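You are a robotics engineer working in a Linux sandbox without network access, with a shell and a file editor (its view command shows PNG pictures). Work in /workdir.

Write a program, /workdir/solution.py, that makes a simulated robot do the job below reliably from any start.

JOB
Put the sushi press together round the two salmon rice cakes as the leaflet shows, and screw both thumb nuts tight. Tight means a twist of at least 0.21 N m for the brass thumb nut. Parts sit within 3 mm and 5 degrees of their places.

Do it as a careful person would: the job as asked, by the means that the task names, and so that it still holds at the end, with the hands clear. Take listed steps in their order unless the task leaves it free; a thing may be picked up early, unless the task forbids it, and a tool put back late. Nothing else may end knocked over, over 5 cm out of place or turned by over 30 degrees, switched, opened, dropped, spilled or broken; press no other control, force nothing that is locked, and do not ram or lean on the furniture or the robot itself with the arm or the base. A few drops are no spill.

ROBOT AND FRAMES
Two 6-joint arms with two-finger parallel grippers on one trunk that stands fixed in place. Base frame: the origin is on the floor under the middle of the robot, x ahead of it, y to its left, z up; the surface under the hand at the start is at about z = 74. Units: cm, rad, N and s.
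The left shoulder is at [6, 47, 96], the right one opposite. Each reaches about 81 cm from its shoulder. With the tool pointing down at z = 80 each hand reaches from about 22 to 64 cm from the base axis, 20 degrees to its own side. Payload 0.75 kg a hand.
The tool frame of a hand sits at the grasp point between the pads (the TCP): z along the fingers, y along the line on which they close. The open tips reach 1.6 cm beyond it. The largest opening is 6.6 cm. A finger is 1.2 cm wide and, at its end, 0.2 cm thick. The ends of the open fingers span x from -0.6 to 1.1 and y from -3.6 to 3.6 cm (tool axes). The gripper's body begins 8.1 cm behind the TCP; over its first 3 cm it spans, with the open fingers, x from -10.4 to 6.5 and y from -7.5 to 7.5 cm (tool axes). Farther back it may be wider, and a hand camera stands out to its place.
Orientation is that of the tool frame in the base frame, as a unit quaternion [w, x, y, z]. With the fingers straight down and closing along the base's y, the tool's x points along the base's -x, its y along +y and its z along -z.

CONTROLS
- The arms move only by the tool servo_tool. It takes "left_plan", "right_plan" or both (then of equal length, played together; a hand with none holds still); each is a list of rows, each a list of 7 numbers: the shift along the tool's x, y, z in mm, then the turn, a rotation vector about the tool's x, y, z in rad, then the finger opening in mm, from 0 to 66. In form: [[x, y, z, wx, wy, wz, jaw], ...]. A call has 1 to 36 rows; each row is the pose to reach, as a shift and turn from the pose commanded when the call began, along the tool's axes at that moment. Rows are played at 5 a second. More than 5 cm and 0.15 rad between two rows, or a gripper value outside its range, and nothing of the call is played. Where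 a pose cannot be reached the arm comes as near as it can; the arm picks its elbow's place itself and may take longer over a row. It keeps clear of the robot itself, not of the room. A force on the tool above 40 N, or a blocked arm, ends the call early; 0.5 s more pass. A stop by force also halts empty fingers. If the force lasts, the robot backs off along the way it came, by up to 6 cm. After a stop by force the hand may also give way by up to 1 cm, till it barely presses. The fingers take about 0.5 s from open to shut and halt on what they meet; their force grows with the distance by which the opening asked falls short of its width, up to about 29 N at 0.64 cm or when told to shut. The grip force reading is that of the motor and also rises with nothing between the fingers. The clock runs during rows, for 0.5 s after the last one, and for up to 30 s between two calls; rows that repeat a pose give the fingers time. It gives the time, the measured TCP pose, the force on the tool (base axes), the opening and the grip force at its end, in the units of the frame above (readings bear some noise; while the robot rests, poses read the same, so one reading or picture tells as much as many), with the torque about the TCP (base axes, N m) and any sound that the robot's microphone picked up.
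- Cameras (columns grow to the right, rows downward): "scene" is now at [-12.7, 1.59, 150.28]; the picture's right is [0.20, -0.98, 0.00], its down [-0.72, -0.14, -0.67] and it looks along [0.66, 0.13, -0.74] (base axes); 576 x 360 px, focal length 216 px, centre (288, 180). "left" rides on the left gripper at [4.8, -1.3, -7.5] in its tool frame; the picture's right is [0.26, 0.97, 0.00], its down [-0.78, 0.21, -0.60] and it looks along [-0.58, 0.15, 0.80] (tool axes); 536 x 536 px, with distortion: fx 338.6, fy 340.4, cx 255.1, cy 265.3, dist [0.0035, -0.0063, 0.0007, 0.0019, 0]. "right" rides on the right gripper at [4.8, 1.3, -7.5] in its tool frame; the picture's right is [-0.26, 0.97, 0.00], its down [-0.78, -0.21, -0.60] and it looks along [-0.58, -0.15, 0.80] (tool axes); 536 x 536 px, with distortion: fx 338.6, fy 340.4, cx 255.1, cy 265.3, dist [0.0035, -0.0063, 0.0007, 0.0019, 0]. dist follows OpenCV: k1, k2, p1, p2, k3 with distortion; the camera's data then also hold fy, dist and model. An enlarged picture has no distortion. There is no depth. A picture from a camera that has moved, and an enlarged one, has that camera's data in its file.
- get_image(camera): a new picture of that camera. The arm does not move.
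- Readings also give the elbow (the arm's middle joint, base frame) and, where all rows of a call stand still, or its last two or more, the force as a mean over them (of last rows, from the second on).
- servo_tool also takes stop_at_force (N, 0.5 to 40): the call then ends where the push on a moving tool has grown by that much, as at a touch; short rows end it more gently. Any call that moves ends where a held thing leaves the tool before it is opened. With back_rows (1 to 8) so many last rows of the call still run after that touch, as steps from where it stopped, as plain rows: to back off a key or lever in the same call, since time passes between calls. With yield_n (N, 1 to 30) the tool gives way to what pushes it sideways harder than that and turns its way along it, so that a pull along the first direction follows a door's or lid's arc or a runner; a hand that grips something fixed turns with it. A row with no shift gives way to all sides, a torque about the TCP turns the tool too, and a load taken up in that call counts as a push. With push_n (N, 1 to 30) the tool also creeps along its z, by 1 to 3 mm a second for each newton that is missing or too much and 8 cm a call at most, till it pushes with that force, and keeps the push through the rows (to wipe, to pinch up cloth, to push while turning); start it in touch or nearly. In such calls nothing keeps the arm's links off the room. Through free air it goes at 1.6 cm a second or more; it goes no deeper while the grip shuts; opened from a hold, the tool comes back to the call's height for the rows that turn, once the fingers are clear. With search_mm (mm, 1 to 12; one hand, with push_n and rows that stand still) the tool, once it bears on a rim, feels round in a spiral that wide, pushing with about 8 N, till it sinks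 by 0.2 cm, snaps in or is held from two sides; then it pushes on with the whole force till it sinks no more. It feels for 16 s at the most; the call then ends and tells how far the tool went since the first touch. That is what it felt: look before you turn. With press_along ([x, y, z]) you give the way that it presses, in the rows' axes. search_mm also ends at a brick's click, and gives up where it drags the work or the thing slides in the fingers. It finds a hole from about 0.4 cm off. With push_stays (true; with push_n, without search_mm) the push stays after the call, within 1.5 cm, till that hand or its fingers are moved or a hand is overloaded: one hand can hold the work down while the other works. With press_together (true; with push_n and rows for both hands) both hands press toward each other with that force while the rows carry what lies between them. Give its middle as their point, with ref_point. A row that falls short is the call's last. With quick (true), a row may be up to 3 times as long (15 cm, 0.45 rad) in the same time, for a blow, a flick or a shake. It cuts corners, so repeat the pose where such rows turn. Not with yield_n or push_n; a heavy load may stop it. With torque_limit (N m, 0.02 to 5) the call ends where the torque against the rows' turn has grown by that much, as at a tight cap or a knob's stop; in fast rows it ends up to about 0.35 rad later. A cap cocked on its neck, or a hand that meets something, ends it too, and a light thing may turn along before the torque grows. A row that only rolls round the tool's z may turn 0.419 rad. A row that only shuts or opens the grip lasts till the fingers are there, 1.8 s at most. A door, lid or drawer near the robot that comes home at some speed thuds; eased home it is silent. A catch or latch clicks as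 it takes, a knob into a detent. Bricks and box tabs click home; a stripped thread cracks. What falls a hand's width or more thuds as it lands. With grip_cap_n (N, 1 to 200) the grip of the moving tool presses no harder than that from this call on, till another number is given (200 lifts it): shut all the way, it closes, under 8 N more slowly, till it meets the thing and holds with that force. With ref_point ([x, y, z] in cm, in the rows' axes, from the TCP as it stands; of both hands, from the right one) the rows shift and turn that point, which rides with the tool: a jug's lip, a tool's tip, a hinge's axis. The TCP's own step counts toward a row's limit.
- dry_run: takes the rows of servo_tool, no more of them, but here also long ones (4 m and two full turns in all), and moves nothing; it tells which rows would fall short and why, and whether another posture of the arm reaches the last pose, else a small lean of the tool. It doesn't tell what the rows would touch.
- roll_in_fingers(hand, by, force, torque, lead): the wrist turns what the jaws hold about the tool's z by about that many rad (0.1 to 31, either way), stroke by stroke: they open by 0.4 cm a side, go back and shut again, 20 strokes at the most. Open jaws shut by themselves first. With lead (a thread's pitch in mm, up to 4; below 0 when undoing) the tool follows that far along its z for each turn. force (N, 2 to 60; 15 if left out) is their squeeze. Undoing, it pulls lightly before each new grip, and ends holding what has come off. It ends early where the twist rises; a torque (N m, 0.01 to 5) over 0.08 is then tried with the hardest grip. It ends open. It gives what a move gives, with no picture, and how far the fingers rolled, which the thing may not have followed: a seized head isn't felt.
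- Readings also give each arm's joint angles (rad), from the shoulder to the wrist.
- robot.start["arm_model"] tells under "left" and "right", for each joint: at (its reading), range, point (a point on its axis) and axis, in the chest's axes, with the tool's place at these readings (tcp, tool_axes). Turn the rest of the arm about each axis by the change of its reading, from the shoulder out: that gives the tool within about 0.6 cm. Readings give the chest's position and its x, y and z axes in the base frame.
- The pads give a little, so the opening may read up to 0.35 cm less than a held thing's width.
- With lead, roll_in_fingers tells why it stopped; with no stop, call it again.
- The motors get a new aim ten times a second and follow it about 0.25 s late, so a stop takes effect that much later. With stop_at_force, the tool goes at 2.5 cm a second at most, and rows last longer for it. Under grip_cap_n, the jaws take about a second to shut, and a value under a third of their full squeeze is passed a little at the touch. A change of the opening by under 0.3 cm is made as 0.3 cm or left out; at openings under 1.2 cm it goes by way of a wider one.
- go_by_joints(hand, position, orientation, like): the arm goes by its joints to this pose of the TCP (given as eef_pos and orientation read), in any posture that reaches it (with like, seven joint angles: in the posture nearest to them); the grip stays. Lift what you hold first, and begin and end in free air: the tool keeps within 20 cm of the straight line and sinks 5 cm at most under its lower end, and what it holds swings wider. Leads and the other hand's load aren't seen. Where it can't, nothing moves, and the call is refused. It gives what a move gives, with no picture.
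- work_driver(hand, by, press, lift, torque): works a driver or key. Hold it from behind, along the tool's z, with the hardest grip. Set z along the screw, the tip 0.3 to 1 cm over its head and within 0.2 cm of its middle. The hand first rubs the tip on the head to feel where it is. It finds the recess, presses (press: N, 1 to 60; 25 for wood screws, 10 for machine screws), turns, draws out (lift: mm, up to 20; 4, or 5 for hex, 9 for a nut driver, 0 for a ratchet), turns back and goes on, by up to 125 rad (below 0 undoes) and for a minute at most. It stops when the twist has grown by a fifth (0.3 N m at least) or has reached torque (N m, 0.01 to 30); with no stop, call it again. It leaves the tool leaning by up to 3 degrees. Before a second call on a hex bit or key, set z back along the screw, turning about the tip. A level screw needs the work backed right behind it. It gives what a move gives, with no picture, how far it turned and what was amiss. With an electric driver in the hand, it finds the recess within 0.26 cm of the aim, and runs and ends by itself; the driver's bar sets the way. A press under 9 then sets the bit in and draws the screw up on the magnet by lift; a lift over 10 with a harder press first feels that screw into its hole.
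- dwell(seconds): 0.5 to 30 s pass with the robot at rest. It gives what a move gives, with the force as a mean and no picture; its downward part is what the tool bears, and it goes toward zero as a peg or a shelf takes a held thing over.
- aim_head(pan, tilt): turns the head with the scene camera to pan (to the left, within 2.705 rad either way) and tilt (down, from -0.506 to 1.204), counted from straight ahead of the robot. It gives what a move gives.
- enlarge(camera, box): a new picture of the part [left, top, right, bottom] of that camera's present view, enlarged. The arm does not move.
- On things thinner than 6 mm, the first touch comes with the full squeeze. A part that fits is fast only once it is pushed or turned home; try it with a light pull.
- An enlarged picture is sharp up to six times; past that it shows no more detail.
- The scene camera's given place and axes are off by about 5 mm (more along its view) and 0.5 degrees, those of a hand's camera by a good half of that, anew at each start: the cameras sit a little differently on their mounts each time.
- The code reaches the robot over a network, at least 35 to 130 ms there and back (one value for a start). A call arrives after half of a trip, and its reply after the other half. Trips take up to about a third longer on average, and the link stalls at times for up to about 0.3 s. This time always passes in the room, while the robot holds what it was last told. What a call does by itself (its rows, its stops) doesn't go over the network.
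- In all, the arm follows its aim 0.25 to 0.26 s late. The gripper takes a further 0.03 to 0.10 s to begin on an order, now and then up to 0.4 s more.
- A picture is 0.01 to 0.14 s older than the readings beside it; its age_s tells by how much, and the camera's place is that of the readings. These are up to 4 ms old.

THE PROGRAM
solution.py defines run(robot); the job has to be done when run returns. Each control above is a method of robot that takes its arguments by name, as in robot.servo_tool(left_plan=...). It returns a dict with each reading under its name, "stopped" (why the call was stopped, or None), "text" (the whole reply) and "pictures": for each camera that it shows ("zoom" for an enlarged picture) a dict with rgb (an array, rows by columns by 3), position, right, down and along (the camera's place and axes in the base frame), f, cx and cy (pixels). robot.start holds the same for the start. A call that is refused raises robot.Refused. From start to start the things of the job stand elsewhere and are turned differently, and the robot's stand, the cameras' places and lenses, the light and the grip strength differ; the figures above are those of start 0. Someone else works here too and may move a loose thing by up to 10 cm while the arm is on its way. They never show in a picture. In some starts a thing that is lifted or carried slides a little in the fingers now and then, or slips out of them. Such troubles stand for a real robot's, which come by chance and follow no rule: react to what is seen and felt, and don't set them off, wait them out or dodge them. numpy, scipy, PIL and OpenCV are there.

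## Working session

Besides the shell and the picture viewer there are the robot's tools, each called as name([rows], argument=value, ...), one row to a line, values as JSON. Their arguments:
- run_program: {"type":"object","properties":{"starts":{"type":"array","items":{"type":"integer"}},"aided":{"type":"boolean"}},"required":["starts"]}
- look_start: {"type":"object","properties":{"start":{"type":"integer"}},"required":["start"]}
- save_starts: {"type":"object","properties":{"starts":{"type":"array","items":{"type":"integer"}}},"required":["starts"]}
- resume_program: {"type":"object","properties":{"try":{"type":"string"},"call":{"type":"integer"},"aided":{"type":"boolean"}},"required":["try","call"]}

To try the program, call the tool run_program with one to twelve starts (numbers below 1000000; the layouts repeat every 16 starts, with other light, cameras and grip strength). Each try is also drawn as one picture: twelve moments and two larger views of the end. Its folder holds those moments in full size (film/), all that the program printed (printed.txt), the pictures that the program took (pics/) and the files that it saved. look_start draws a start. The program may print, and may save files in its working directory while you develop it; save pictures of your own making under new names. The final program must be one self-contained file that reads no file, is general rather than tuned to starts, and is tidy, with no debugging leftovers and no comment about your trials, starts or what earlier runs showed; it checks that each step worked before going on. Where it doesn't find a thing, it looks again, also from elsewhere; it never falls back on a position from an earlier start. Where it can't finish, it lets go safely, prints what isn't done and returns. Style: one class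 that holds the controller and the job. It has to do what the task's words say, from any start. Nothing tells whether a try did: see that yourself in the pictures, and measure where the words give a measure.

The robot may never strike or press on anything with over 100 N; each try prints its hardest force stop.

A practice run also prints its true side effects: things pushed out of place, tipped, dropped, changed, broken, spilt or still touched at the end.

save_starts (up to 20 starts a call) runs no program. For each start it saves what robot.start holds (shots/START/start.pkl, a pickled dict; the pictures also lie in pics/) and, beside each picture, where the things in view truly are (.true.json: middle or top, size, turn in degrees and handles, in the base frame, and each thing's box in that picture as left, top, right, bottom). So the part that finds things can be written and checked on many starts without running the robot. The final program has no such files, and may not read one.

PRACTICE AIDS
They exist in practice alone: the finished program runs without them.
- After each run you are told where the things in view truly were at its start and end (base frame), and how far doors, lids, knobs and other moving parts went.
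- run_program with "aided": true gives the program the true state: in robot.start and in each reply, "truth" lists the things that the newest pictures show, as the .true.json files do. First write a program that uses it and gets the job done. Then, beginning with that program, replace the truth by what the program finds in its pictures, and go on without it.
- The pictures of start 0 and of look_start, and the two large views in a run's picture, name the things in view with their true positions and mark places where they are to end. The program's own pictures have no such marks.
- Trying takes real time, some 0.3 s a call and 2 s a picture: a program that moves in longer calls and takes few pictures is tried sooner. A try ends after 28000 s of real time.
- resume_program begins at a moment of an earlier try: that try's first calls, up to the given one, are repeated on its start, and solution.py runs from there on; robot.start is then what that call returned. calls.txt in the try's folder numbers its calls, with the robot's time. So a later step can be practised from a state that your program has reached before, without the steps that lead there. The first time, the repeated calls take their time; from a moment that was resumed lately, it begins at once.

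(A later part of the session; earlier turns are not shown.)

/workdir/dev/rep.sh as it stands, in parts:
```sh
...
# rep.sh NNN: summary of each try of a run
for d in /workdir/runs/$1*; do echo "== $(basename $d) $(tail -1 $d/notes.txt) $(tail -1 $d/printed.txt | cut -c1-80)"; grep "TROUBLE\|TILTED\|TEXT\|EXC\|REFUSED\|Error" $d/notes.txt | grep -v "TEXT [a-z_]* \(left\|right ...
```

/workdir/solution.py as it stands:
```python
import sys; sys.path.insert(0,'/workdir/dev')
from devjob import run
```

View /workdir/runs/042_start472/film.png

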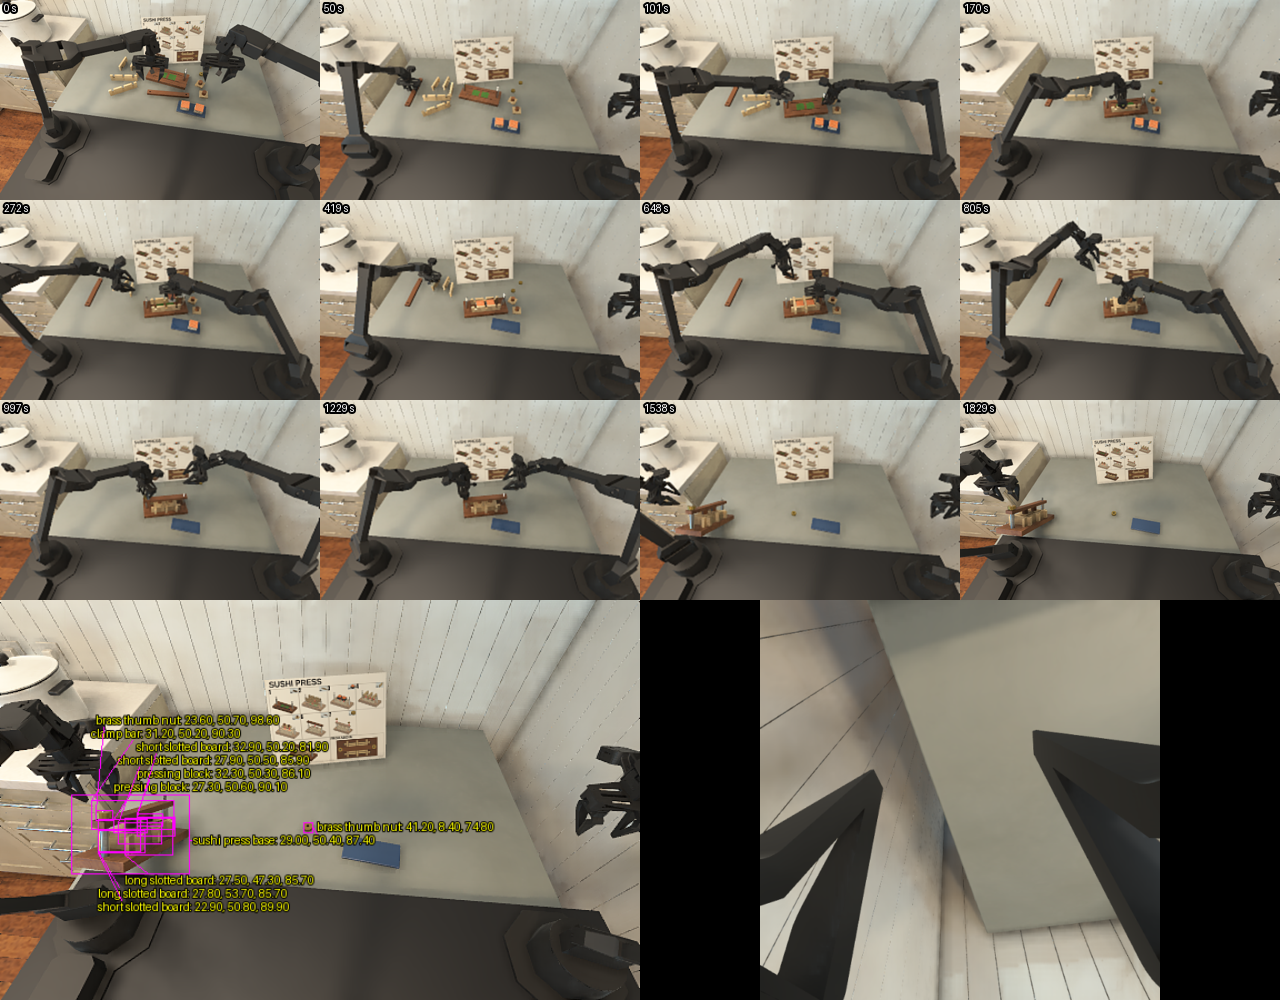

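```bash
cd /workdir; cp /tmp/built_037.py solution.py; grep -n ">> slide_base\|TROUBLE\|>> put_down\|>> fit_part\|>> screw" runs/042_start472/notes.txt | cut -c1-150 | tail -14; L=$(grep -n ">> slide_base" runs/042_start472/notes.txt | tail -1 | cut -d: -f1); sed -n "$((L-4)),$((L+50))p" runs/042_start472/notes.txt | sed 's/ t=[0-9]* w=[0-9]*//; s/  */ /g' | cut -c1-210
```

```text
395:[468 t=556 w=553] >> put_down 
429:[506 t=607 w=594] >> fit_part  short board
482:[568 t=681 w=665] >> fit_part  block
531:[630 t=753 w=734] >> fit_part  block
578:[686 t=825 w=801] >> fit_part  bar
643:[761 t=904 w=880] >> put_down 
679:[802 t=960 w=918] >> fit_part  nut
716:[850 t=1018 w=973] >> screw_down nut
864:[1008 t=1318 w=1229] >> slide_base 
875:[1020 t=1340 w=1242] TROUBLE the grip on a post failed ['slide_base']
893:[1034 t=1363 w=1274] >> put_down 
925:[1073 t=1414 w=1345] TROUBLE the base is not to be seen ['take_stock', 'scan', 'find_base_again']
986:[1124 t=1621 w=1808] TROUBLE a base is not to be found ['take_stock']
1040:[1175 t=1823 w=2238] TROUBLE a base is not to be found ['take_stock']
[1000] mv l 5 want [0. 0. 4.] err [ 0.04 -0.07 -0.23] [ 0.2 0.3 -0.3] F [ 2. -2. -2.]
[1001] mv r 25 want [-18.34 -44.42 4.07] err [-0.14 0.06 0.18] [-0. -0.7 -0.1] F [ 3. -1. 1.]
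[1003] mv l 25 want [-17.67 38.7 11.3 ] err [-0.01 0.09 0.12] [ 0.1 -0.1 -0.1] F [3. 1. 2.]
[1008] scan 15 ca0.00 ca0.00 lo0.67 nu0.83 []
[1008] >> slide_base 
[1009] mv l 22 want [ 15.24 -34. -13.61] err [-0.16 -0.19 -0.22] [ 0.3 0.4 -0.1] F [2. 0. 2.]
[1010] look l hand [-0. -0.09 0.13] [ 0.1 0. -0. ] 
[1011] mv l 4 want [ 1.7 -2.67 -3.93] err [-0.21 0.22 -0.31] [ 0.1 0.3 -0.2] F [-3. 2. 1.]
[1012] look l hand [ 0.01 -0.02 -0.01] [-0.1 0.1 -0. ] nu0.6
[1014] mv r 26 want [ 23.32 38.52 -13.66] err [-0.02 -0.02 0.05] [-0.2 -0.1 0.5] F [1. 0. 2.]
[1015] look r hand [-0.07 0.13 -0.22] [ 0.1 -0. 0.2] 
[1016] mv r 4 want [-0.52 3.11 -3.86] err [-0.08 -0.07 -0.19] [-0.5 -0.1 0.2] F [-5. -3. 1.]
[1017] look r hand [-0.02 0.02 0.04] [ 0.1 -0.1 -0. ] 
[1019] mv l 5 want [ 0.77 -1.47 -3.41] err [-0.06 0.08 -0.05] [0.3 0.4 0.2] F [-4. 3. 1.]
[1020] grip left 2.46
[1020] TROUBLE the grip on a post failed ['slide_base']
[1020] >> free_hand right
[1023] mv r 5 want [ 0.31 -1.52 3.69] err [-0.01 -0.02 -0.22] [-0.2 0. -0.1] F [ 2. 1. -3.]
[1024] mv r 27 want [-22.47 -40.35 14.42] err [-0.15 0.09 0.3 ] [ 0.2 -0.4 0.2] F [ 2. -0. 2.]
[1025] >> free_hand left
[1026] grip left 2.43
[1028] mv l 5 want [-0.73 1.4 3.68] err [-0.3 0.28 -0.83] [ 0.8 0.8 -0.1] F [ 6. -6. -8.]
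[1029] TILTED sushi press base [31.0, 50.4, 89.3] -12.0 59
[1029] TILTED long slotted board [29.1, 47.3, 88.4] -12.0 60
[1029] TILTED salmon rice cake [30.8, 50.1, 85.0] -94.0 59
[1029] TILTED pressing block [30.4, 50.8, 92.4] 86.0 59
[1029] TILTED short slotted board [29.5, 50.4, 88.3] 86.0 59
[1029] TILTED clamp bar [34.2, 50.4, 91.2] -11.0 59
[1029] TILTED brass thumb nut [29.9, 51.6, 101.6] -179.0 59
[1029] mv l 27 want [-16.21 36.97 18.6 ] err [-0.06 -0.19 -0.21] [-0.3 -0. -0.8] F [ 4. -0. -4.]
[1034] scan 15 ba0.44 ba0.08 ca0.00 ca0.00 bl0.50 bl0.27 lo0.27 lo0.00 sh0.20 sh0.40 sh0.08 nu0.00 []
[1034] way nut None
[1034] relay ('right', np.float64(5.0029311951911835), array([40., 8., 74.]))
[1034] >> put_down 
[1034] >> take 
[1035] mv r 28 want [ 38.97 25.37 -19.98] err [-0.32 0.08 -0.19] [-0.2 0.2 0. ] F [1. 0. 2.]
[1036] look r hand [ 0.05 -0.12 -0.06] [-0.1 0. -0.1] ba0.1 bl0.3 lo0.3 sh0.1
[1037] mv r 4 want [ 4.05 2.25 -2.61] err [-0.19 -0. -0.28] [-0.4 0.3 0.1] F [-7. -2. 2.]
[1038] look r hand [-0.01 0.01 -0. ] [-0.2 0.3 -0.3] le0.3 ba0.1 bl0.3 lo0.3 sh0.1
[1040] mv r 5 want [ 2.15 1.06 -2.36] err [-0.12 0.05 -0.16] [-0. 0.4 0.1] F [-8. -2. 1.]
[1040] >> lower right 
[1041] mv r 1 want [ 0.4 0.11 -0.22] err [-0.04 0.01 -0.21] [-0.2 0.3 0.2] F [-8. -2. 2.]
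[1042] grip right 2.7
[1043] grip right 2.7
[1045] look r hand [ 0.04 -0.08 0. ] [ 0.2 0.1 -0.4] part [-0.02 -0.01 -0.09] [ 0.1 -0.2 -0. ] 0.52 25 obs [-0.05 0.13 0. ] [ 0. 0. -0.9] le0.5 ba0.1 bl0.3 lo0.3 sh0.1 nu0.5
[1046] mv r 3 want [0. 0. 1.5] err [-0.19 -0.05 -0.84] [-0.3 0.7 -0. ] F [ 7. 3. -4.]
[1047] mv r 31 want [-30.98 30.78 1.92] err [-0.38 0. 0.17] [ 0.4 -0.1 -0.2] F [-2. 0. 2.]
[1049] look r hand [0. 0. 0.] [0. 0. 0.] part [-0.39 -0.16 0.22] [-0.8 1.2 0. ] 0.64 33 obs [0. 0. 0.] [0. 0. 0.] le0.5 ba0.1 bl0.3 lo0.3 sh0.1 nu0.6
[1051] look r hand [0. 0. 0.] [0. 0. 0.] part [-0.01 -0.01 0.01] [ 0. -0. -0.] 0.62 34 obs [0. 0. 0.] [0. 0. 0.] le0.5 ba0.1 bl0.3 lo0.3 sh0.1 nu0.6
[1051] >> lower right 
[1052] mv r 1 want [ 0.77 0.15 -0.3 ] err [-0.15 -0.15 -0.25] [-0.2 0.3 -0.1] F [-2. -4. 3.]
[1053] mv r 1 want [ 0.15 0.15 -0.3 ] err [ 0.19 0.09 -0.12] [ 0.1 -0.3 -0.4] F [-3. -4. 1.]
[1054] mv r 1 want [-0.19 -0.09 -0.3 ] err [-0.01 -0.17 -0.3 ] [-0. 0.4 0.1] F [ 2. 3. -0.]
[1055] mv r 1 want [ 0.01 0.17 -0.3 ] err [-0.18 -0.21 -0.31] [-0.1 0.3 -0.2] F [-3. -6. 2.]
[1056] mv r 1 want [ 0.18 0.21 -0.3 ] err [-0.07 0.16 0.06] [ 0.1 0.2 -0.2] F [-2. -4. 2.]
```

```bash
cd /workdir; sed -n 30,312p dev/p5_plan.py; grep -n "POST_" dev/p1_geom.py | head
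```

```text
def parked(arm):
    return tool_pose(np.array([26, 52 * arm.side, 101]), 0)


def is_parked(arm):
    return length(difference(parked(arm), tool_of(arm))[:3]) < 5


def new_grips(width, spots, headings, tilts, tilt_cost=1.0, pad=PAD):
    """Ways to hold a thing, in its own frame. A spot is (along the heading, height, cost)."""
    return [Record(T=tool_pose(np.array([along * np.cos(heading), along * np.sin(heading), height]), heading, tilt, pad),
                   width=width, cost=cost + tilt_cost * (tilt / 0.45) ** 2)
            for along, height, cost in spots for heading in headings for tilt in tilts]


def headings(count):
    return np.arange(count) * 2 * np.pi / count


TILTS = np.arange(-0.3, 0.8, 0.1)
GRIPS = {
    "long board": new_grips(BOARD_THICKNESS, [(0, 1.85, 0), (-2.2, 3.1, 0.6), (2.2, 3.1, 0.8)], headings(2), TILTS),
    "short board": new_grips(BOARD_THICKNESS, [(0, 3.2, 0), (-1.4, 3.2, 0.6), (-2.8, 3.2, 2), (-4.8, 3.5, 20)],
                             headings(2), TILTS),
    "cake": new_grips(CAKE_SIDE, [(0, 1.7, 0), (0.5, 1.9, 0.5)], headings(4), TILTS),
    "block": new_grips(2 * KNOB_RADIUS, [(0, 2.3, 0)], headings(12), TILTS[3:]),
    "bar": new_grips(BAR_WIDTH, [(0, 0.8, 0), (-1.5, 0.8, 1)], headings(2), TILTS),
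    "nut": new_grips(2 * NUT_RADIUS, [(0, 0.9, 0)], headings(24), np.arange(0, 0.95, 0.1), 0.5),
}
# Where else a fallen part can be pinched: the width, the point, and the line on which the fingers close.
PINCHES = {
    "long board": [(width, (side * x, 0, 3.9), X) for width, x in ((1.72, 7.92), (5.1, 3.2)) for side in (-1, 1)]
                  + [(BOARD_THICKNESS, (0, 0, 1.2), Y)] + [(LONG_HEIGHT, (x, 0, LONG_HEIGHT / 2), Z) for x in (-3.2, 3.2)],
    "short board": [(width, (x, y, 0.58), X) for width, x in ((1.52, -4.61), (5.09, 0), (1.52, 4.61)) for y in (-0.24, 0.24)]
                   + [(SHORT_HEIGHT, (x, y, SHORT_HEIGHT / 2), Z) for x in (-4.61, 0, 4.61) for y in (-0.24, 0.24)],
    "cake": [(CAKE_SIDE, (0, 0, 1.6), line) for line in (X, Y)],
    "block": [(width, (0, 0, z), line) for width, z in ((2 * KNOB_RADIUS, 2.5), (5.0, 0.6)) for line in (X, Y)],
    "bar": [(BAR_HEIGHT, (0, y, BAR_HEIGHT / 2), Z) for y in (-0.5, 0.5)],
    "nut": [(2 * NUT_RADIUS, (0, 0, 0.95), turn(Z * yaw) @ X) for yaw in headings(12)[:6]] + [(NUT_HEIGHT, (0, 0, 0.8), Z)],
}
TURNING_GRIPS = new_grips(2 * NUT_RADIUS, [(0, 0.8, 0)], headings(24), [0.0], pad=TURNING_PAD)
POST_GRIPS = new_grips(2 * POST_RADIUS, [(0, 5.5, 0)], headings(24), np.arange(0.4, 0.85, 0.1), 0.3)


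def grips_for(seat):
    return TURNING_GRIPS if seat.name == "nut" else GRIPS[seat.name]


@lru_cache
def gripper_bulk(opening):
    return bulk(gripper_things(np.eye(4), opening))


@lru_cache
def pinching_grips(name):
    """Ways to hold a fallen part from any side."""
    grips, fixed = [], bulk([new_thing(name, np.eye(4))])
    for (width, point, line), side, tilt in product(PINCHES[name], (1, -1), headings(64)):
        across = unit(np.cross(line, X if line[2] else Z))
        pinch = pose(point, np.c_[across, side * line, np.cross(across, side * line)])
        T = pinch @ tool_pose(np.zeros(3), 0, tilt, PAD + 0.2 * Z)
        if gap_between(gripper_bulk(width + 0.5), T, fixed, 0.3, False) > 0.12:
            grips.append(Record(T=T, width=width, cost=0.5))
    return grips


GRIPPER_CORNERS = gripper_bulk(3.0).points[ConvexHull(gripper_bulk(3.0).points).vertices]


def tightness(gap, wanted):
    """A cost for passing closer than wanted; infinite for touching."""
    return np.where(gap < 0.1, np.inf, 4 * np.maximum(0, 1 - gap / wanted) ** 2)


def room_costs(tools):
    return tightness(gap_to_room(*(tools[:, axis, :3] @ GRIPPER_CORNERS.T + tools[:, axis, 3:] for axis in (0, 2))), 0.3)


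def holding_costs(arm, grips, poses, headroom):
    """For each pose of a thing (rows) and each grip on it (columns), the cost to the arm."""
    poses = np.asarray(poses)
    return np.array([strain(arm, poses @ grip.T, headroom) + room_costs(poses @ grip.T)
                     for grip in grips]).reshape(len(grips), len(poses)).T


def grip_costs(grips):
    return np.array([grip.cost for grip in grips])


def repeat_costs(arm, thing, grips):
    """A cost for each grip that is much like one that the arm has already tried at this place."""
    tools = thing.T @ np.array([grip.T for grip in grips])
    return sum(2.0 * (np.linalg.norm((tools - T) * [5, 5, 5, 1], axis=(1, 2)) < 2.5) for T in arm.tried)


def best_opening(width, T, fixed, backs=(0, 1, 2.5, 4)):
    """The opening that leaves the fingers most room at T and on their way there, and that room."""
    rooms = {opening: min(gap_between(gripper_bulk(opening), T @ pose(-Z * back), fixed, 1.0, False) for back in backs)
             for opening in np.minimum(width + np.array([1.8, 1.2, 0.8, 0.5]), FULL_OPENING)}
    return max(rooms.items(), key=lambda entry: entry[1] + 0.1 * entry[0] * (entry[1] > 0.25))


def best_way(arms, thing, goals, extra, grips, others, headroom, drop=0.0):
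    """The cheapest arm, grip and goal for moving a thing, or None. extra is a cost for each goal."""
    fixed, around, best = bulk(others), bulk(others + [thing]), Record(cost=np.inf)
    for arm in arms:
        taking = holding_costs(arm, grips, [thing.T], 3.0)[0] + grip_costs(grips) + repeat_costs(arm, thing, grips)
        usable = [grip for grip, cost in zip(grips, taking) if cost < np.inf]
        table = taking[taking < np.inf] + holding_costs(arm, usable, goals, headroom) + np.reshape(extra, (-1, 1))
        for grip, costs in sorted(zip(usable, table.T), key=lambda entry: entry[1].min()):
            if costs.min() >= best.cost:
                break
            opening, room = best_opening(grip.width, thing.T @ grip.T, around)
            for g in np.argsort(costs)[:20]:
                cost, T = costs[g] + tightness(room, 0.9), shifted(goals[g] @ grip.T, Z * drop)
                if cost >= best.cost:
                    break
                cost += tightness(gap_between(gripper_bulk(grip.width + 0.5), T, fixed, 0.7, False), 0.7)
                if cost < best.cost:
                    best = Record(cost=cost, arm=arm, grip=grip, opening=opening, goal=goals[g], thing=thing)
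    return best if best.cost < np.inf else None


def free_spots(name, tilt, others, yaws):
    """Poses on the table that leave room round a thing."""
    rest, room = resting_pose(name, tilt), 4.0
    fixed, body = bulk(others), bulk([new_thing(name, np.eye(4))])
    spots = [flat_pose(x, y, yaw, 0) @ rest for x in np.arange(28, 60, 4.0) for y in np.arange(-48, 57, 4.0) for yaw in yaws]
    return [T for T in spots if np.all(carry(T, body.points)[:, :2] > (TABLE_FRONT + 3, -46))
            and gap_between(body, T, fixed, room, False) >= room]


def seat_costs(seat):
    """The cost of each grip (columns) in each of a seat's like poses (rows), with the earlier parts in place."""
    if seat.costs is None:
        earlier = SEATS[:[other is seat for other in SEATS].index(True)]
        fixed = bulk([new_thing("base", np.eye(4))] + [new_thing(other.name, other.local) for other in earlier])
        grips = grips_for(seat)
        eased = gripper_bulk(grips[0].width + 0.5)
        releases = [shifted(T, Z * seat.drop) for T in like_poses(MODELS[seat.name], seat.local)]
        seat.costs = np.array([[grip.cost + tightness(gap_between(eased, T @ grip.T, fixed, 0.7, False), 0.7) for grip in grips]
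                               for T in releases])
    return seat.costs


def onward_costs(arms, seat, station, spots):
    """For each spot, the least cost of taking a part from there to its seat, at once or by way of a nearer spot."""
    grips, goals, costs = grips_for(seat), like_poses(MODELS[seat.name], station @ seat.local), []
    for arm in arms:
        seating = (holding_costs(arm, grips, goals, seat.entry + 2.5) + seat_costs(seat)).min(axis=0)
        costs += [(holding_costs(arm, grips, spots, 3.0) + seating).min(axis=1),
                  holding_costs(arm, GRIPS[seat.name], spots, 3.0).min(axis=1) + seating.min() + 12]
    return np.min(costs, axis=0)


def release_tilts(name):
    """The tilts at which a part may be let go on the table: its rests, and those from which it falls to a better one."""
    return RESTS[name] + {"block": (40,), "bar": (40,), "long board": (130,)}.get(name, ())


def raising_costs(arms, name, tilt, spots):
    """For each spot, the least cost of taking a part that lies there and setting it down nearer to upright."""
    rests = [T for lower in release_tilts(name) if lower < tilt - 40 for T in like_poses(MODELS[name], resting_pose(name, lower))]
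    costs = []
    for arm in arms:
        raised = [flat_pose(44, 26 * arm.side, yaw, 0) @ T for yaw in headings(12) for T in rests]
        leaving = holding_costs(arm, pinching_grips(name), raised, 3.0).min(axis=0)
        grips = [grip for grip, cost in zip(pinching_grips(name), leaving) if cost < np.inf]
        costs.append((holding_costs(arm, grips, spots, 3.0) + leaving[leaving < np.inf] / 2).min(axis=1, initial=np.inf))
    return np.min(costs, axis=0)


def way_to_table(arms, part, seat, station, others, keep_clear=()):
    """The best way to a free spot from which a part can go on to the seat, or be turned further. None if there is none."""
    name, now, ends = part.name, np.degrees(tilt_of(part.T)), []
    for tilt in release_tilts(name):
        if -110 < tilt - now < 35:
            yaws = headings(12) if tilt else np.arange(0, part.model.symmetry or 0.1, np.pi / 4)
            spots = free_spots(name, tilt, others + list(keep_clear), yaws)
            onward = tilt / 6 + np.array([0.03 * length(T[:3, 3] - part.T[:3, 3]) + 0.15 * max(0, 38 - T[0, 3]) for T in spots])
            if tilt == 0:
                onward += onward_costs(arms, seat, station, spots)
            elif tilt in RESTS[name]:
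                onward += raising_costs(arms, name, tilt, spots)
            ends += [(T, min(onward[i], 60)) for i in np.argsort(onward)[:300] for T in like_poses(part.model, spots[i])]
    grips = GRIPS[name] + (pinching_grips(name) if now > 15 else [])
    return best_way(arms, part, *zip(*ends), grips, others, 3.0) if ends else None


def way_to_drag(arms, part, others):
    """The best way to draw a part into the open with the shut fingertips, or None. Its grip is 1 cm above the part."""
    body, fixed, middle, ends = bulk([part]), bulk(others), middle_of(part), []
    above = middle + Z * (11 - 10 * min(first_hit(middle + 10 * Z, middle[None], [part])[0][0], 1))
    grips = [Record(T=inverse(part.T) @ tool_pose(above, heading, tilt, (TIP_X, 0, TIP_Z)), width=0.0, cost=50 + 2 * tilt)
             for heading in headings(12) for tilt in np.arange(0, 1.05, 0.2)]
    for shift in (distance * turn(Z * heading) @ X for distance in (5, 8) for heading in headings(16)):
        gaps = [gap_between(body, pose(shift * share), fixed, 3.5, False) for share in np.linspace(0, 1, 8)]
        if min(gaps) > min(gaps[0], 0.3) - 0.15 and body.points[:, 0].min() + shift[0] > TABLE_FRONT + 2:
            ends.append((shifted(part.T, shift), -4 * gaps[-1]))
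    return best_way(arms, part, *zip(*ends), grips, others, 3.0) if ends and part.name != "cake" else None


def station_costs(arms, stations, seats, parts):
    """How hard it is to fill the seats with the base at each of these poses. The next seat counts most."""
    total = 0
    for seat in seats:
        usable = np.flatnonzero(np.isfinite(seat_costs(seat)[0]))
        grips, side = [grips_for(seat)[k] for k in usable], sum(part.T[1, 3] for part in parts if part.name == seat.name)
        handover = {"cake": 30, "bar": 0, "nut": 0}.get(seat.name, 5)
        costs = [(holding_costs(arm, grips, stations @ seat.local, seat.entry + 2.5) + seat_costs(seat)[0, usable]).min(axis=1)
                 + handover * (side * arm.side < 0) for arm in arms]
        total = total + np.minimum(np.min(costs, axis=0), 100 if seat is seats[0] else 18)
    return total


def plate_gaps(path, thing):
    """How near the base's plate is to a thing at each pose of a path."""
    local = (carry(thing.T, thing.model.skin) - path[:, None, :3, 3]) @ path[:, :3, :3]
    return np.max(np.abs(local[..., :2]) - MODELS["base"].high[:2], axis=2).min(axis=1)


def slide_to(start, station, others):
    """The cheapest way to slide the base to the station: its path, and the parts that have to be moved first."""
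    whole, slides = difference(station, start), []
    for across, swing in ((0.5, 0.5), (0, 0), (1, 1), (1, 0), (0, 1)):
        halfway = nudged(start, whole * [0.5, across, 0, 0, 0, swing])
        path = np.array([start] + line_of_poses([start, halfway, station], 1.0, 0.05))
        gaps = [plate_gaps(path, thing) for thing in others]
        blockers = [thing for thing, gap in zip(others, gaps) if gap[-1] < 1.8 or gap.min() < min(1.2, gap[0] - 0.3)]
        cost = sum(np.inf if thing.name in ("cake", *BYSTANDERS) else 6 for thing in blockers)
        slides.append(Record(path=list(path), blockers=blockers, cost=cost))
    return min(slides, key=lambda slide: slide.cost)


def best_slide(arms, base, seats, others):
    """The slide to a station where the hands reach the seats so much better that it is worth it, or None."""
    square = yaw_of(base.T) - wrap(yaw_of(base.T) + np.pi / 2, np.pi)
    stations = np.array([flat_pose(x, y, square + lean) for x in np.arange(32, 50, 2.0) for y in np.arange(-8, 15, 1.0)
                         for lean in np.arange(-0.6, 0.7, 0.2)])
    costs = station_costs(arms, stations, seats, others) + 0.1 * np.linalg.norm(stations[:, :2, 3] - base.T[:2, 3], axis=1)
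    least, best = station_costs(arms, base.T[None], seats, others)[0] - 12, None
    immovable = [thing for thing in others if thing.name in BYSTANDERS]
    for i in np.argsort(costs):
        if costs[i] >= least:
            break
        if (carry(stations[i], base.model.skin)[:, 0].min() > TABLE_FRONT + 2.5
                and all(plate_gaps(stations[i][None], thing)[0] > 1.8 for thing in immovable)):
            slide = slide_to(base.T, stations[i], others)
            if costs[i] + slide.cost < least:
                least, best = costs[i] + slide.cost, slide
    return best


def route(arm, end, mover, fixed, margin):
    """Waypoints for the tool: up, across by the joints, and down. It crosses level and low if it can, else on a slope."""
    start, best = tool_of(arm), (-np.inf, None)
    lower, higher = sorted([start[2, 3], end[2, 3]])
    for level in [*np.arange(higher, max(higher + 1, 106), 2.0), *np.arange(higher - 3, lower - 3, -3.0)]:
        up, down = (within_reach(arm, shifted(T, Z * max(0, level - T[2, 3]))) for T in (start, end))
        postures = [posture_for(arm, up, arm.q), posture_for(arm, down)]
        if any(q is None for q in postures):
            continue
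        count = 2 + int(max(length(difference(up, down)[:3]) / 5, np.abs(postures[1] - postures[0]).max() / 0.19))
        across = [tool_of(arm, q) for q in np.linspace(*postures, count)]
        gap = min(gap_between(mover, T, fixed, margin) for T in line_of_poses(across, 2.0))
        best = max(best, (gap, across), key=lambda entry: entry[0])
        if gap >= margin:
            break
    return [*best[1], end] if best[0] > 0.3 else []


def watching_poses(arm, target):
    """Tool poses from which the arm's camera sees the target above its fingers."""
    sight = unit([-0.22, 0, 0.975])
    for azimuth, tilt in product(np.radians([45, 60, 75, 90, 105, 120]), (0.5, 0.7, 0.9)):
        yield tool_pose(target, arm.side * -azimuth, tilt, arm.mount[:3, 3] + 33 * sight)


def information(view, part, things):
    """How much the part's edges in a view would tell about its pose."""
    edges = visible_edges(view, [part], things, 1.0)
104:POST_X, POST_RADIUS, POST_SHOULDER, STUD_TOP = 11.21, 0.85, 9.2, 12.6
192:        post, leaf = side * POST_X, oblong(side * LEAF_X - 2.4, side * LEAF_X + 2.4, -2.42, 2.42)
194:                   prism(ring(post, POST_RADIUS, 8), BASE_TOP, POST_SHOULDER, STEEL),
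195:                   prism(ring(post, 0.38, 8), POST_SHOULDER, STUD_TOP, STEEL)]
198:        edges += barrel_edges(post, POST_RADIUS, BASE_TOP + 1, POST_SHOULDER, STEEL)
199:        edges += barrel_edges(post, 0.37, POST_SHOULDER + 0.3, STUD_TOP - 0.2, STEEL)
200:        edges += prism_edges(ring(post, POST_RADIUS, 16), 0, POST_SHOULDER, STEEL, upright=False)[1::2]
225:    for x, (level, face) in product((-POST_X, POST_X), ((0, -Z), (BAR_HEIGHT, Z))):
```

```bash
cd /workdir; for s in 472 488; do echo == $s; grep ">> slide_base\|TROUBLE\|\] way\|\] relay" runs/042_start$s/notes.txt | sed 's/ t=[0-9]* w=[0-9]*//; s/np.float64//g; s/  */ /g; s/\([0-9]\.[0-9][0-9]\)[0-9][0-9]*/\1/g' | cut -c1-90 | tr '\n' ';' | cut -c1-1500; echo; done; ls runs/042_start472/ov | awk -F_ '$1>1005 && $1<1036' | tr '\n' ' '; grep -n "" runs/042_start472/calls.txt | sed -n '1018,1031p' | tr '\n' ' '
```

```text
== 472
[47] >> slide_base ;[77] way long board ('left', (1.20), (0.79));[123] way long board ('left', (2.57), (0.79));[172] way cake ('right', (2.61), (1.29));[236] way cake ('right', (8.46), (1.73));[328] way short board ('left', (3.24), (0.79));[407] way short board ('left', (0.60), (0.19));[468] way short board None;[468] relay ('left', (4.22), array([32., 8., 74.]));[506] way short board ('right', (1.16), (0.79));[568] way block ('right', (1.61), (0.79));[630] way block ('right', (4.19), (1.23));[686] way bar ('left', (2.01), (0.44));[761] way nut None;[761] relay ('right', (3.10), array([32., 8., 74.]));[802] way nut ('left', (0.00), 0.0);[1008] >> slide_base ;[1020] TROUBLE the grip on a post failed ['slide_base'];[1034] way nut None;[1034] relay ('right', (5.00), array([40., 8., 74.]));[1073] TROUBLE the base is not to be seen ['take_stock', 'scan', 'find_base_again'];[1124] TROUBLE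 a base is not to be found ['take_stock'];[1175] TROUBLE a base is not to be found ['take_stock'];

== 488
[46] >> slide_base ;[78] way long board ('left', (0.04), (1.52e-32));[126] way long board ('left', (0.23), (1.52e-32));[175] way cake ('left', (2.94), (0.44));[244] way cake None;[244] relay ('left', (8.76), array([56., 16., 74.]));[281] way cake ('left', (2.32), (0.19));[343] way short board ('left', (1.24), (0.19));[400] way short board ('left', (1.47), (0.19));[459] way short board ('left', (2.02), (0.44));[517] way block ('right', (3.45), (1.23));[564] way block ('right', (6.74), (2.41));[613] way bar ('left', (0.01), (1.52e-32));[677] way nut None;[677] relay ('right', (4.16), array([28., 4., 74.]));[716] way nut ('left', (0.00), 0.0);[907] way nut None;[907] relay ('right', (10.72), array([28., 4., 74.]));[944] way nut ('left', (2.64), 0.0);

1008_scan.jpg 1010_look.jpg 1012_look.jpg 1015_look.jpg 1017_look.jpg 1034_scan.jpg 1018:1018 1336.6 s servo_tool 1019:1019 1338.2 s servo_tool 1020:1020 1339.8 s servo_tool 1021:1021 1341.2 s servo_tool 1022:1022 1342.6 s servo_tool 1023:1023 1344.2 s servo_tool 1024:1024 1350.2 s servo_tool 1025:1025 1351.0 s go_by_joints 1026:1026 1352.5 s servo_tool 1027:1027 1354.1 s servo_tool 1028:1028 1356.2 s servo_tool 1029:1029 1362.2 s servo_tool 1030:1030 1363.1 s go_by_joints 1031:1031 1363.2 s enlarge 
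```

```bash
cd /workdir; wc -l dev/p*.py solution.py; grep -n "def " dev/p5_plan.py dev/p6_job.py
```

```text
   329 dev/p1_geom.py
   338 dev/p2_see.py
   158 dev/p3_find.py
   135 dev/p4_arm.py
   314 dev/p5_plan.py
   773 dev/p6_job.py
  2039 solution.py
  4086 total
dev/p5_plan.py:8:def new_seat(name, x, y, z, yaw, top, drop=0.0):
dev/p5_plan.py:26:def tool_pose(point, heading, tilt=0.0, pad=PAD):
dev/p5_plan.py:32:def parked(arm):
dev/p5_plan.py:36:def is_parked(arm):
dev/p5_plan.py:40:def new_grips(width, spots, headings, tilts, tilt_cost=1.0, pad=PAD):
dev/p5_plan.py:47:def headings(count):
dev/p5_plan.py:76:def grips_for(seat):
dev/p5_plan.py:81:def gripper_bulk(opening):
dev/p5_plan.py:86:def pinching_grips(name):
dev/p5_plan.py:101:def tightness(gap, wanted):
dev/p5_plan.py:106:def room_costs(tools):
dev/p5_plan.py:110:def holding_costs(arm, grips, poses, headroom):
dev/p5_plan.py:117:def grip_costs(grips):
dev/p5_plan.py:121:def repeat_costs(arm, thing, grips):
dev/p5_plan.py:127:def best_opening(width, T, fixed, backs=(0, 1, 2.5, 4)):
dev/p5_plan.py:134:def best_way(arms, thing, goals, extra, grips, others, headroom, drop=0.0):
dev/p5_plan.py:155:def free_spots(name, tilt, others, yaws):
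dev/p5_plan.py:164:def seat_costs(seat):
dev/p5_plan.py:177:def onward_costs(arms, seat, station, spots):
dev/p5_plan.py:187:def release_tilts(name):
dev/p5_plan.py:192:def raising_costs(arms, name, tilt, spots):
dev/p5_plan.py:204:def way_to_table(arms, part, seat, station, others, keep_clear=()):
dev/p5_plan.py:221:def way_to_drag(arms, part, others):
dev/p5_plan.py:234:def station_costs(arms, stations, seats, parts):
dev/p5_plan.py:247:def plate_gaps(path, thing):
dev/p5_plan.py:253:def slide_to(start, station, others):
dev/p5_plan.py:266:def best_slide(arms, base, seats, others):
dev/p5_plan.py:285:def route(arm, end, mover, fixed, margin):
dev/p5_plan.py:303:def watching_poses(arm, target):
dev/p5_plan.py:310:def information(view, part, things):
dev/p6_job.py:19:    def __init__(self, robot):
dev/p6_job.py:29:    def call(self, control, **arguments):
dev/p6_job.py:35:    def take_readings(self, reply):
dev/p6_job.py:49:    def commands_for(arm, path, wound):
dev/p6_job.py:67:    def send(self, arms, commands, **options):
dev/p6_job.py:89:    def follow(self, arms, paths, wound=False):
dev/p6_job.py:96:    def move(self, arm, *waypoints, step=2.0):
dev/p6_job.py:99:    def settle(self, arm, T, tolerance=0.06, slack=0.0):
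dev/p6_job.py:110:    def set_jaw(self, arm, opening, **options):
dev/p6_job.py:114:    def other(self, arm):
dev/p6_job.py:117:    def outermost_first(self):
dev/p6_job.py:121:    def moving_bulk(self, arm):
dev/p6_job.py:125:    def travel(self, arm, T, margin=2.2):
dev/p6_job.py:132:    def park(self, arm):
dev/p6_job.py:137:    def go_to_park(self, arm):
dev/p6_job.py:144:    def lower(self, arm, T, firmness=0.55, step=0.3):
dev/p6_job.py:161:    def lens(self, name, camera):
dev/p6_job.py:165:    def picture(self, owner, camera, things, target=None):
dev/p6_job.py:182:    def calibrate_mount(self, arm):
dev/p6_job.py:195:    def base(self):
dev/p6_job.py:198:    def riders(self):
dev/p6_job.py:201:    def loose(self):
dev/p6_job.py:204:    def group_of(self, thing):
dev/p6_job.py:207:    def put_base_at(self, T):
dev/p6_job.py:211:    def table_freedoms(self, subjects, shift, swing):
dev/p6_job.py:215:    def rider_freedoms(self, subjects):
dev/p6_job.py:225:    def open_seats(self):
dev/p6_job.py:228:    def is_missing(self, name):
dev/p6_job.py:231:    def is_on_base(self, thing):
dev/p6_job.py:234:    def home_of(self, thing, seat):
dev/p6_job.py:240:    def is_home(self, thing, seat, tolerance):
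dev/p6_job.py:244:    def forget(self, thing):
dev/p6_job.py:247:    def take_overview(self):
dev/p6_job.py:251:    def find_standing(self, names):
dev/p6_job.py:259:    def first_scan(self):
dev/p6_job.py:267:    def find_base_again(self):
dev/p6_job.py:281:    def safe_riders(self):
dev/p6_job.py:288:    def scan(self):
dev/p6_job.py:306:    def search(self, name, thoroughly):
dev/p6_job.py:328:    def look(self, arm, part=None, spread=None, helpers=False):
dev/p6_job.py:367:    def watch_from_aside(self, arm, part, keep_clear=()):
dev/p6_job.py:385:    def approach(self, arm, thing, grip):
dev/p6_job.py:400:    def take(self, way):
dev/p6_job.py:428:    def aim_for(self, arm, goal, height=0.0):
dev/p6_job.py:432:    def let_go(self, arm, way_out):
dev/p6_job.py:440:    def spot_for(self, arm):
dev/p6_job.py:453:    def set_down(self, arm, spot):
dev/p6_job.py:462:    def drag(self, way):
dev/p6_job.py:476:    def put_down(self, way):
dev/p6_job.py:485:    def goal_of(self, seat):
dev/p6_job.py:494:    def watch_load(self, arm, spread=STEADY):
dev/p6_job.py:500:    def line_up(self, arm, seat, height):
dev/p6_job.py:511:    def sinks_to(self, arm, seat, height, dither):
dev/p6_job.py:521:    def insert(self, arm, seat):
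dev/p6_job.py:535:    def fit_part(self, way, seat):
dev/p6_job.py:553:    def twist(self, arm, nut, angle, pitch=0.0, wound=False):
dev/p6_job.py:560:    def turn_home(self, arm, nut, friction):
dev/p6_job.py:569:    def screw_down(self, nut):
dev/p6_job.py:571:        def grip(height):
dev/p6_job.py:609:    def way_to_table(self, part, station, keep_clear=()):
dev/p6_job.py:614:    def slide_base(self, path):
dev/p6_job.py:641:    def fill(self, seat):
dev/p6_job.py:658:    def prepare(self):
dev/p6_job.py:666:    def take_stock(self):
dev/p6_job.py:682:    def slack_nuts(self):
dev/p6_job.py:685:    def in_the_way(self, seat):
dev/p6_job.py:692:    def next_step(self):
dev/p6_job.py:715:    def attempt(self, action, *arguments):
dev/p6_job.py:725:    def free_hand(self, arm):
dev/p6_job.py:739:    def abandon(self, arm):
dev/p6_job.py:749:    def clear_hands(self):
dev/p6_job.py:754:    def work(self):
dev/p6_job.py:762:    def run(self):
dev/p6_job.py:772:def run(robot):
```

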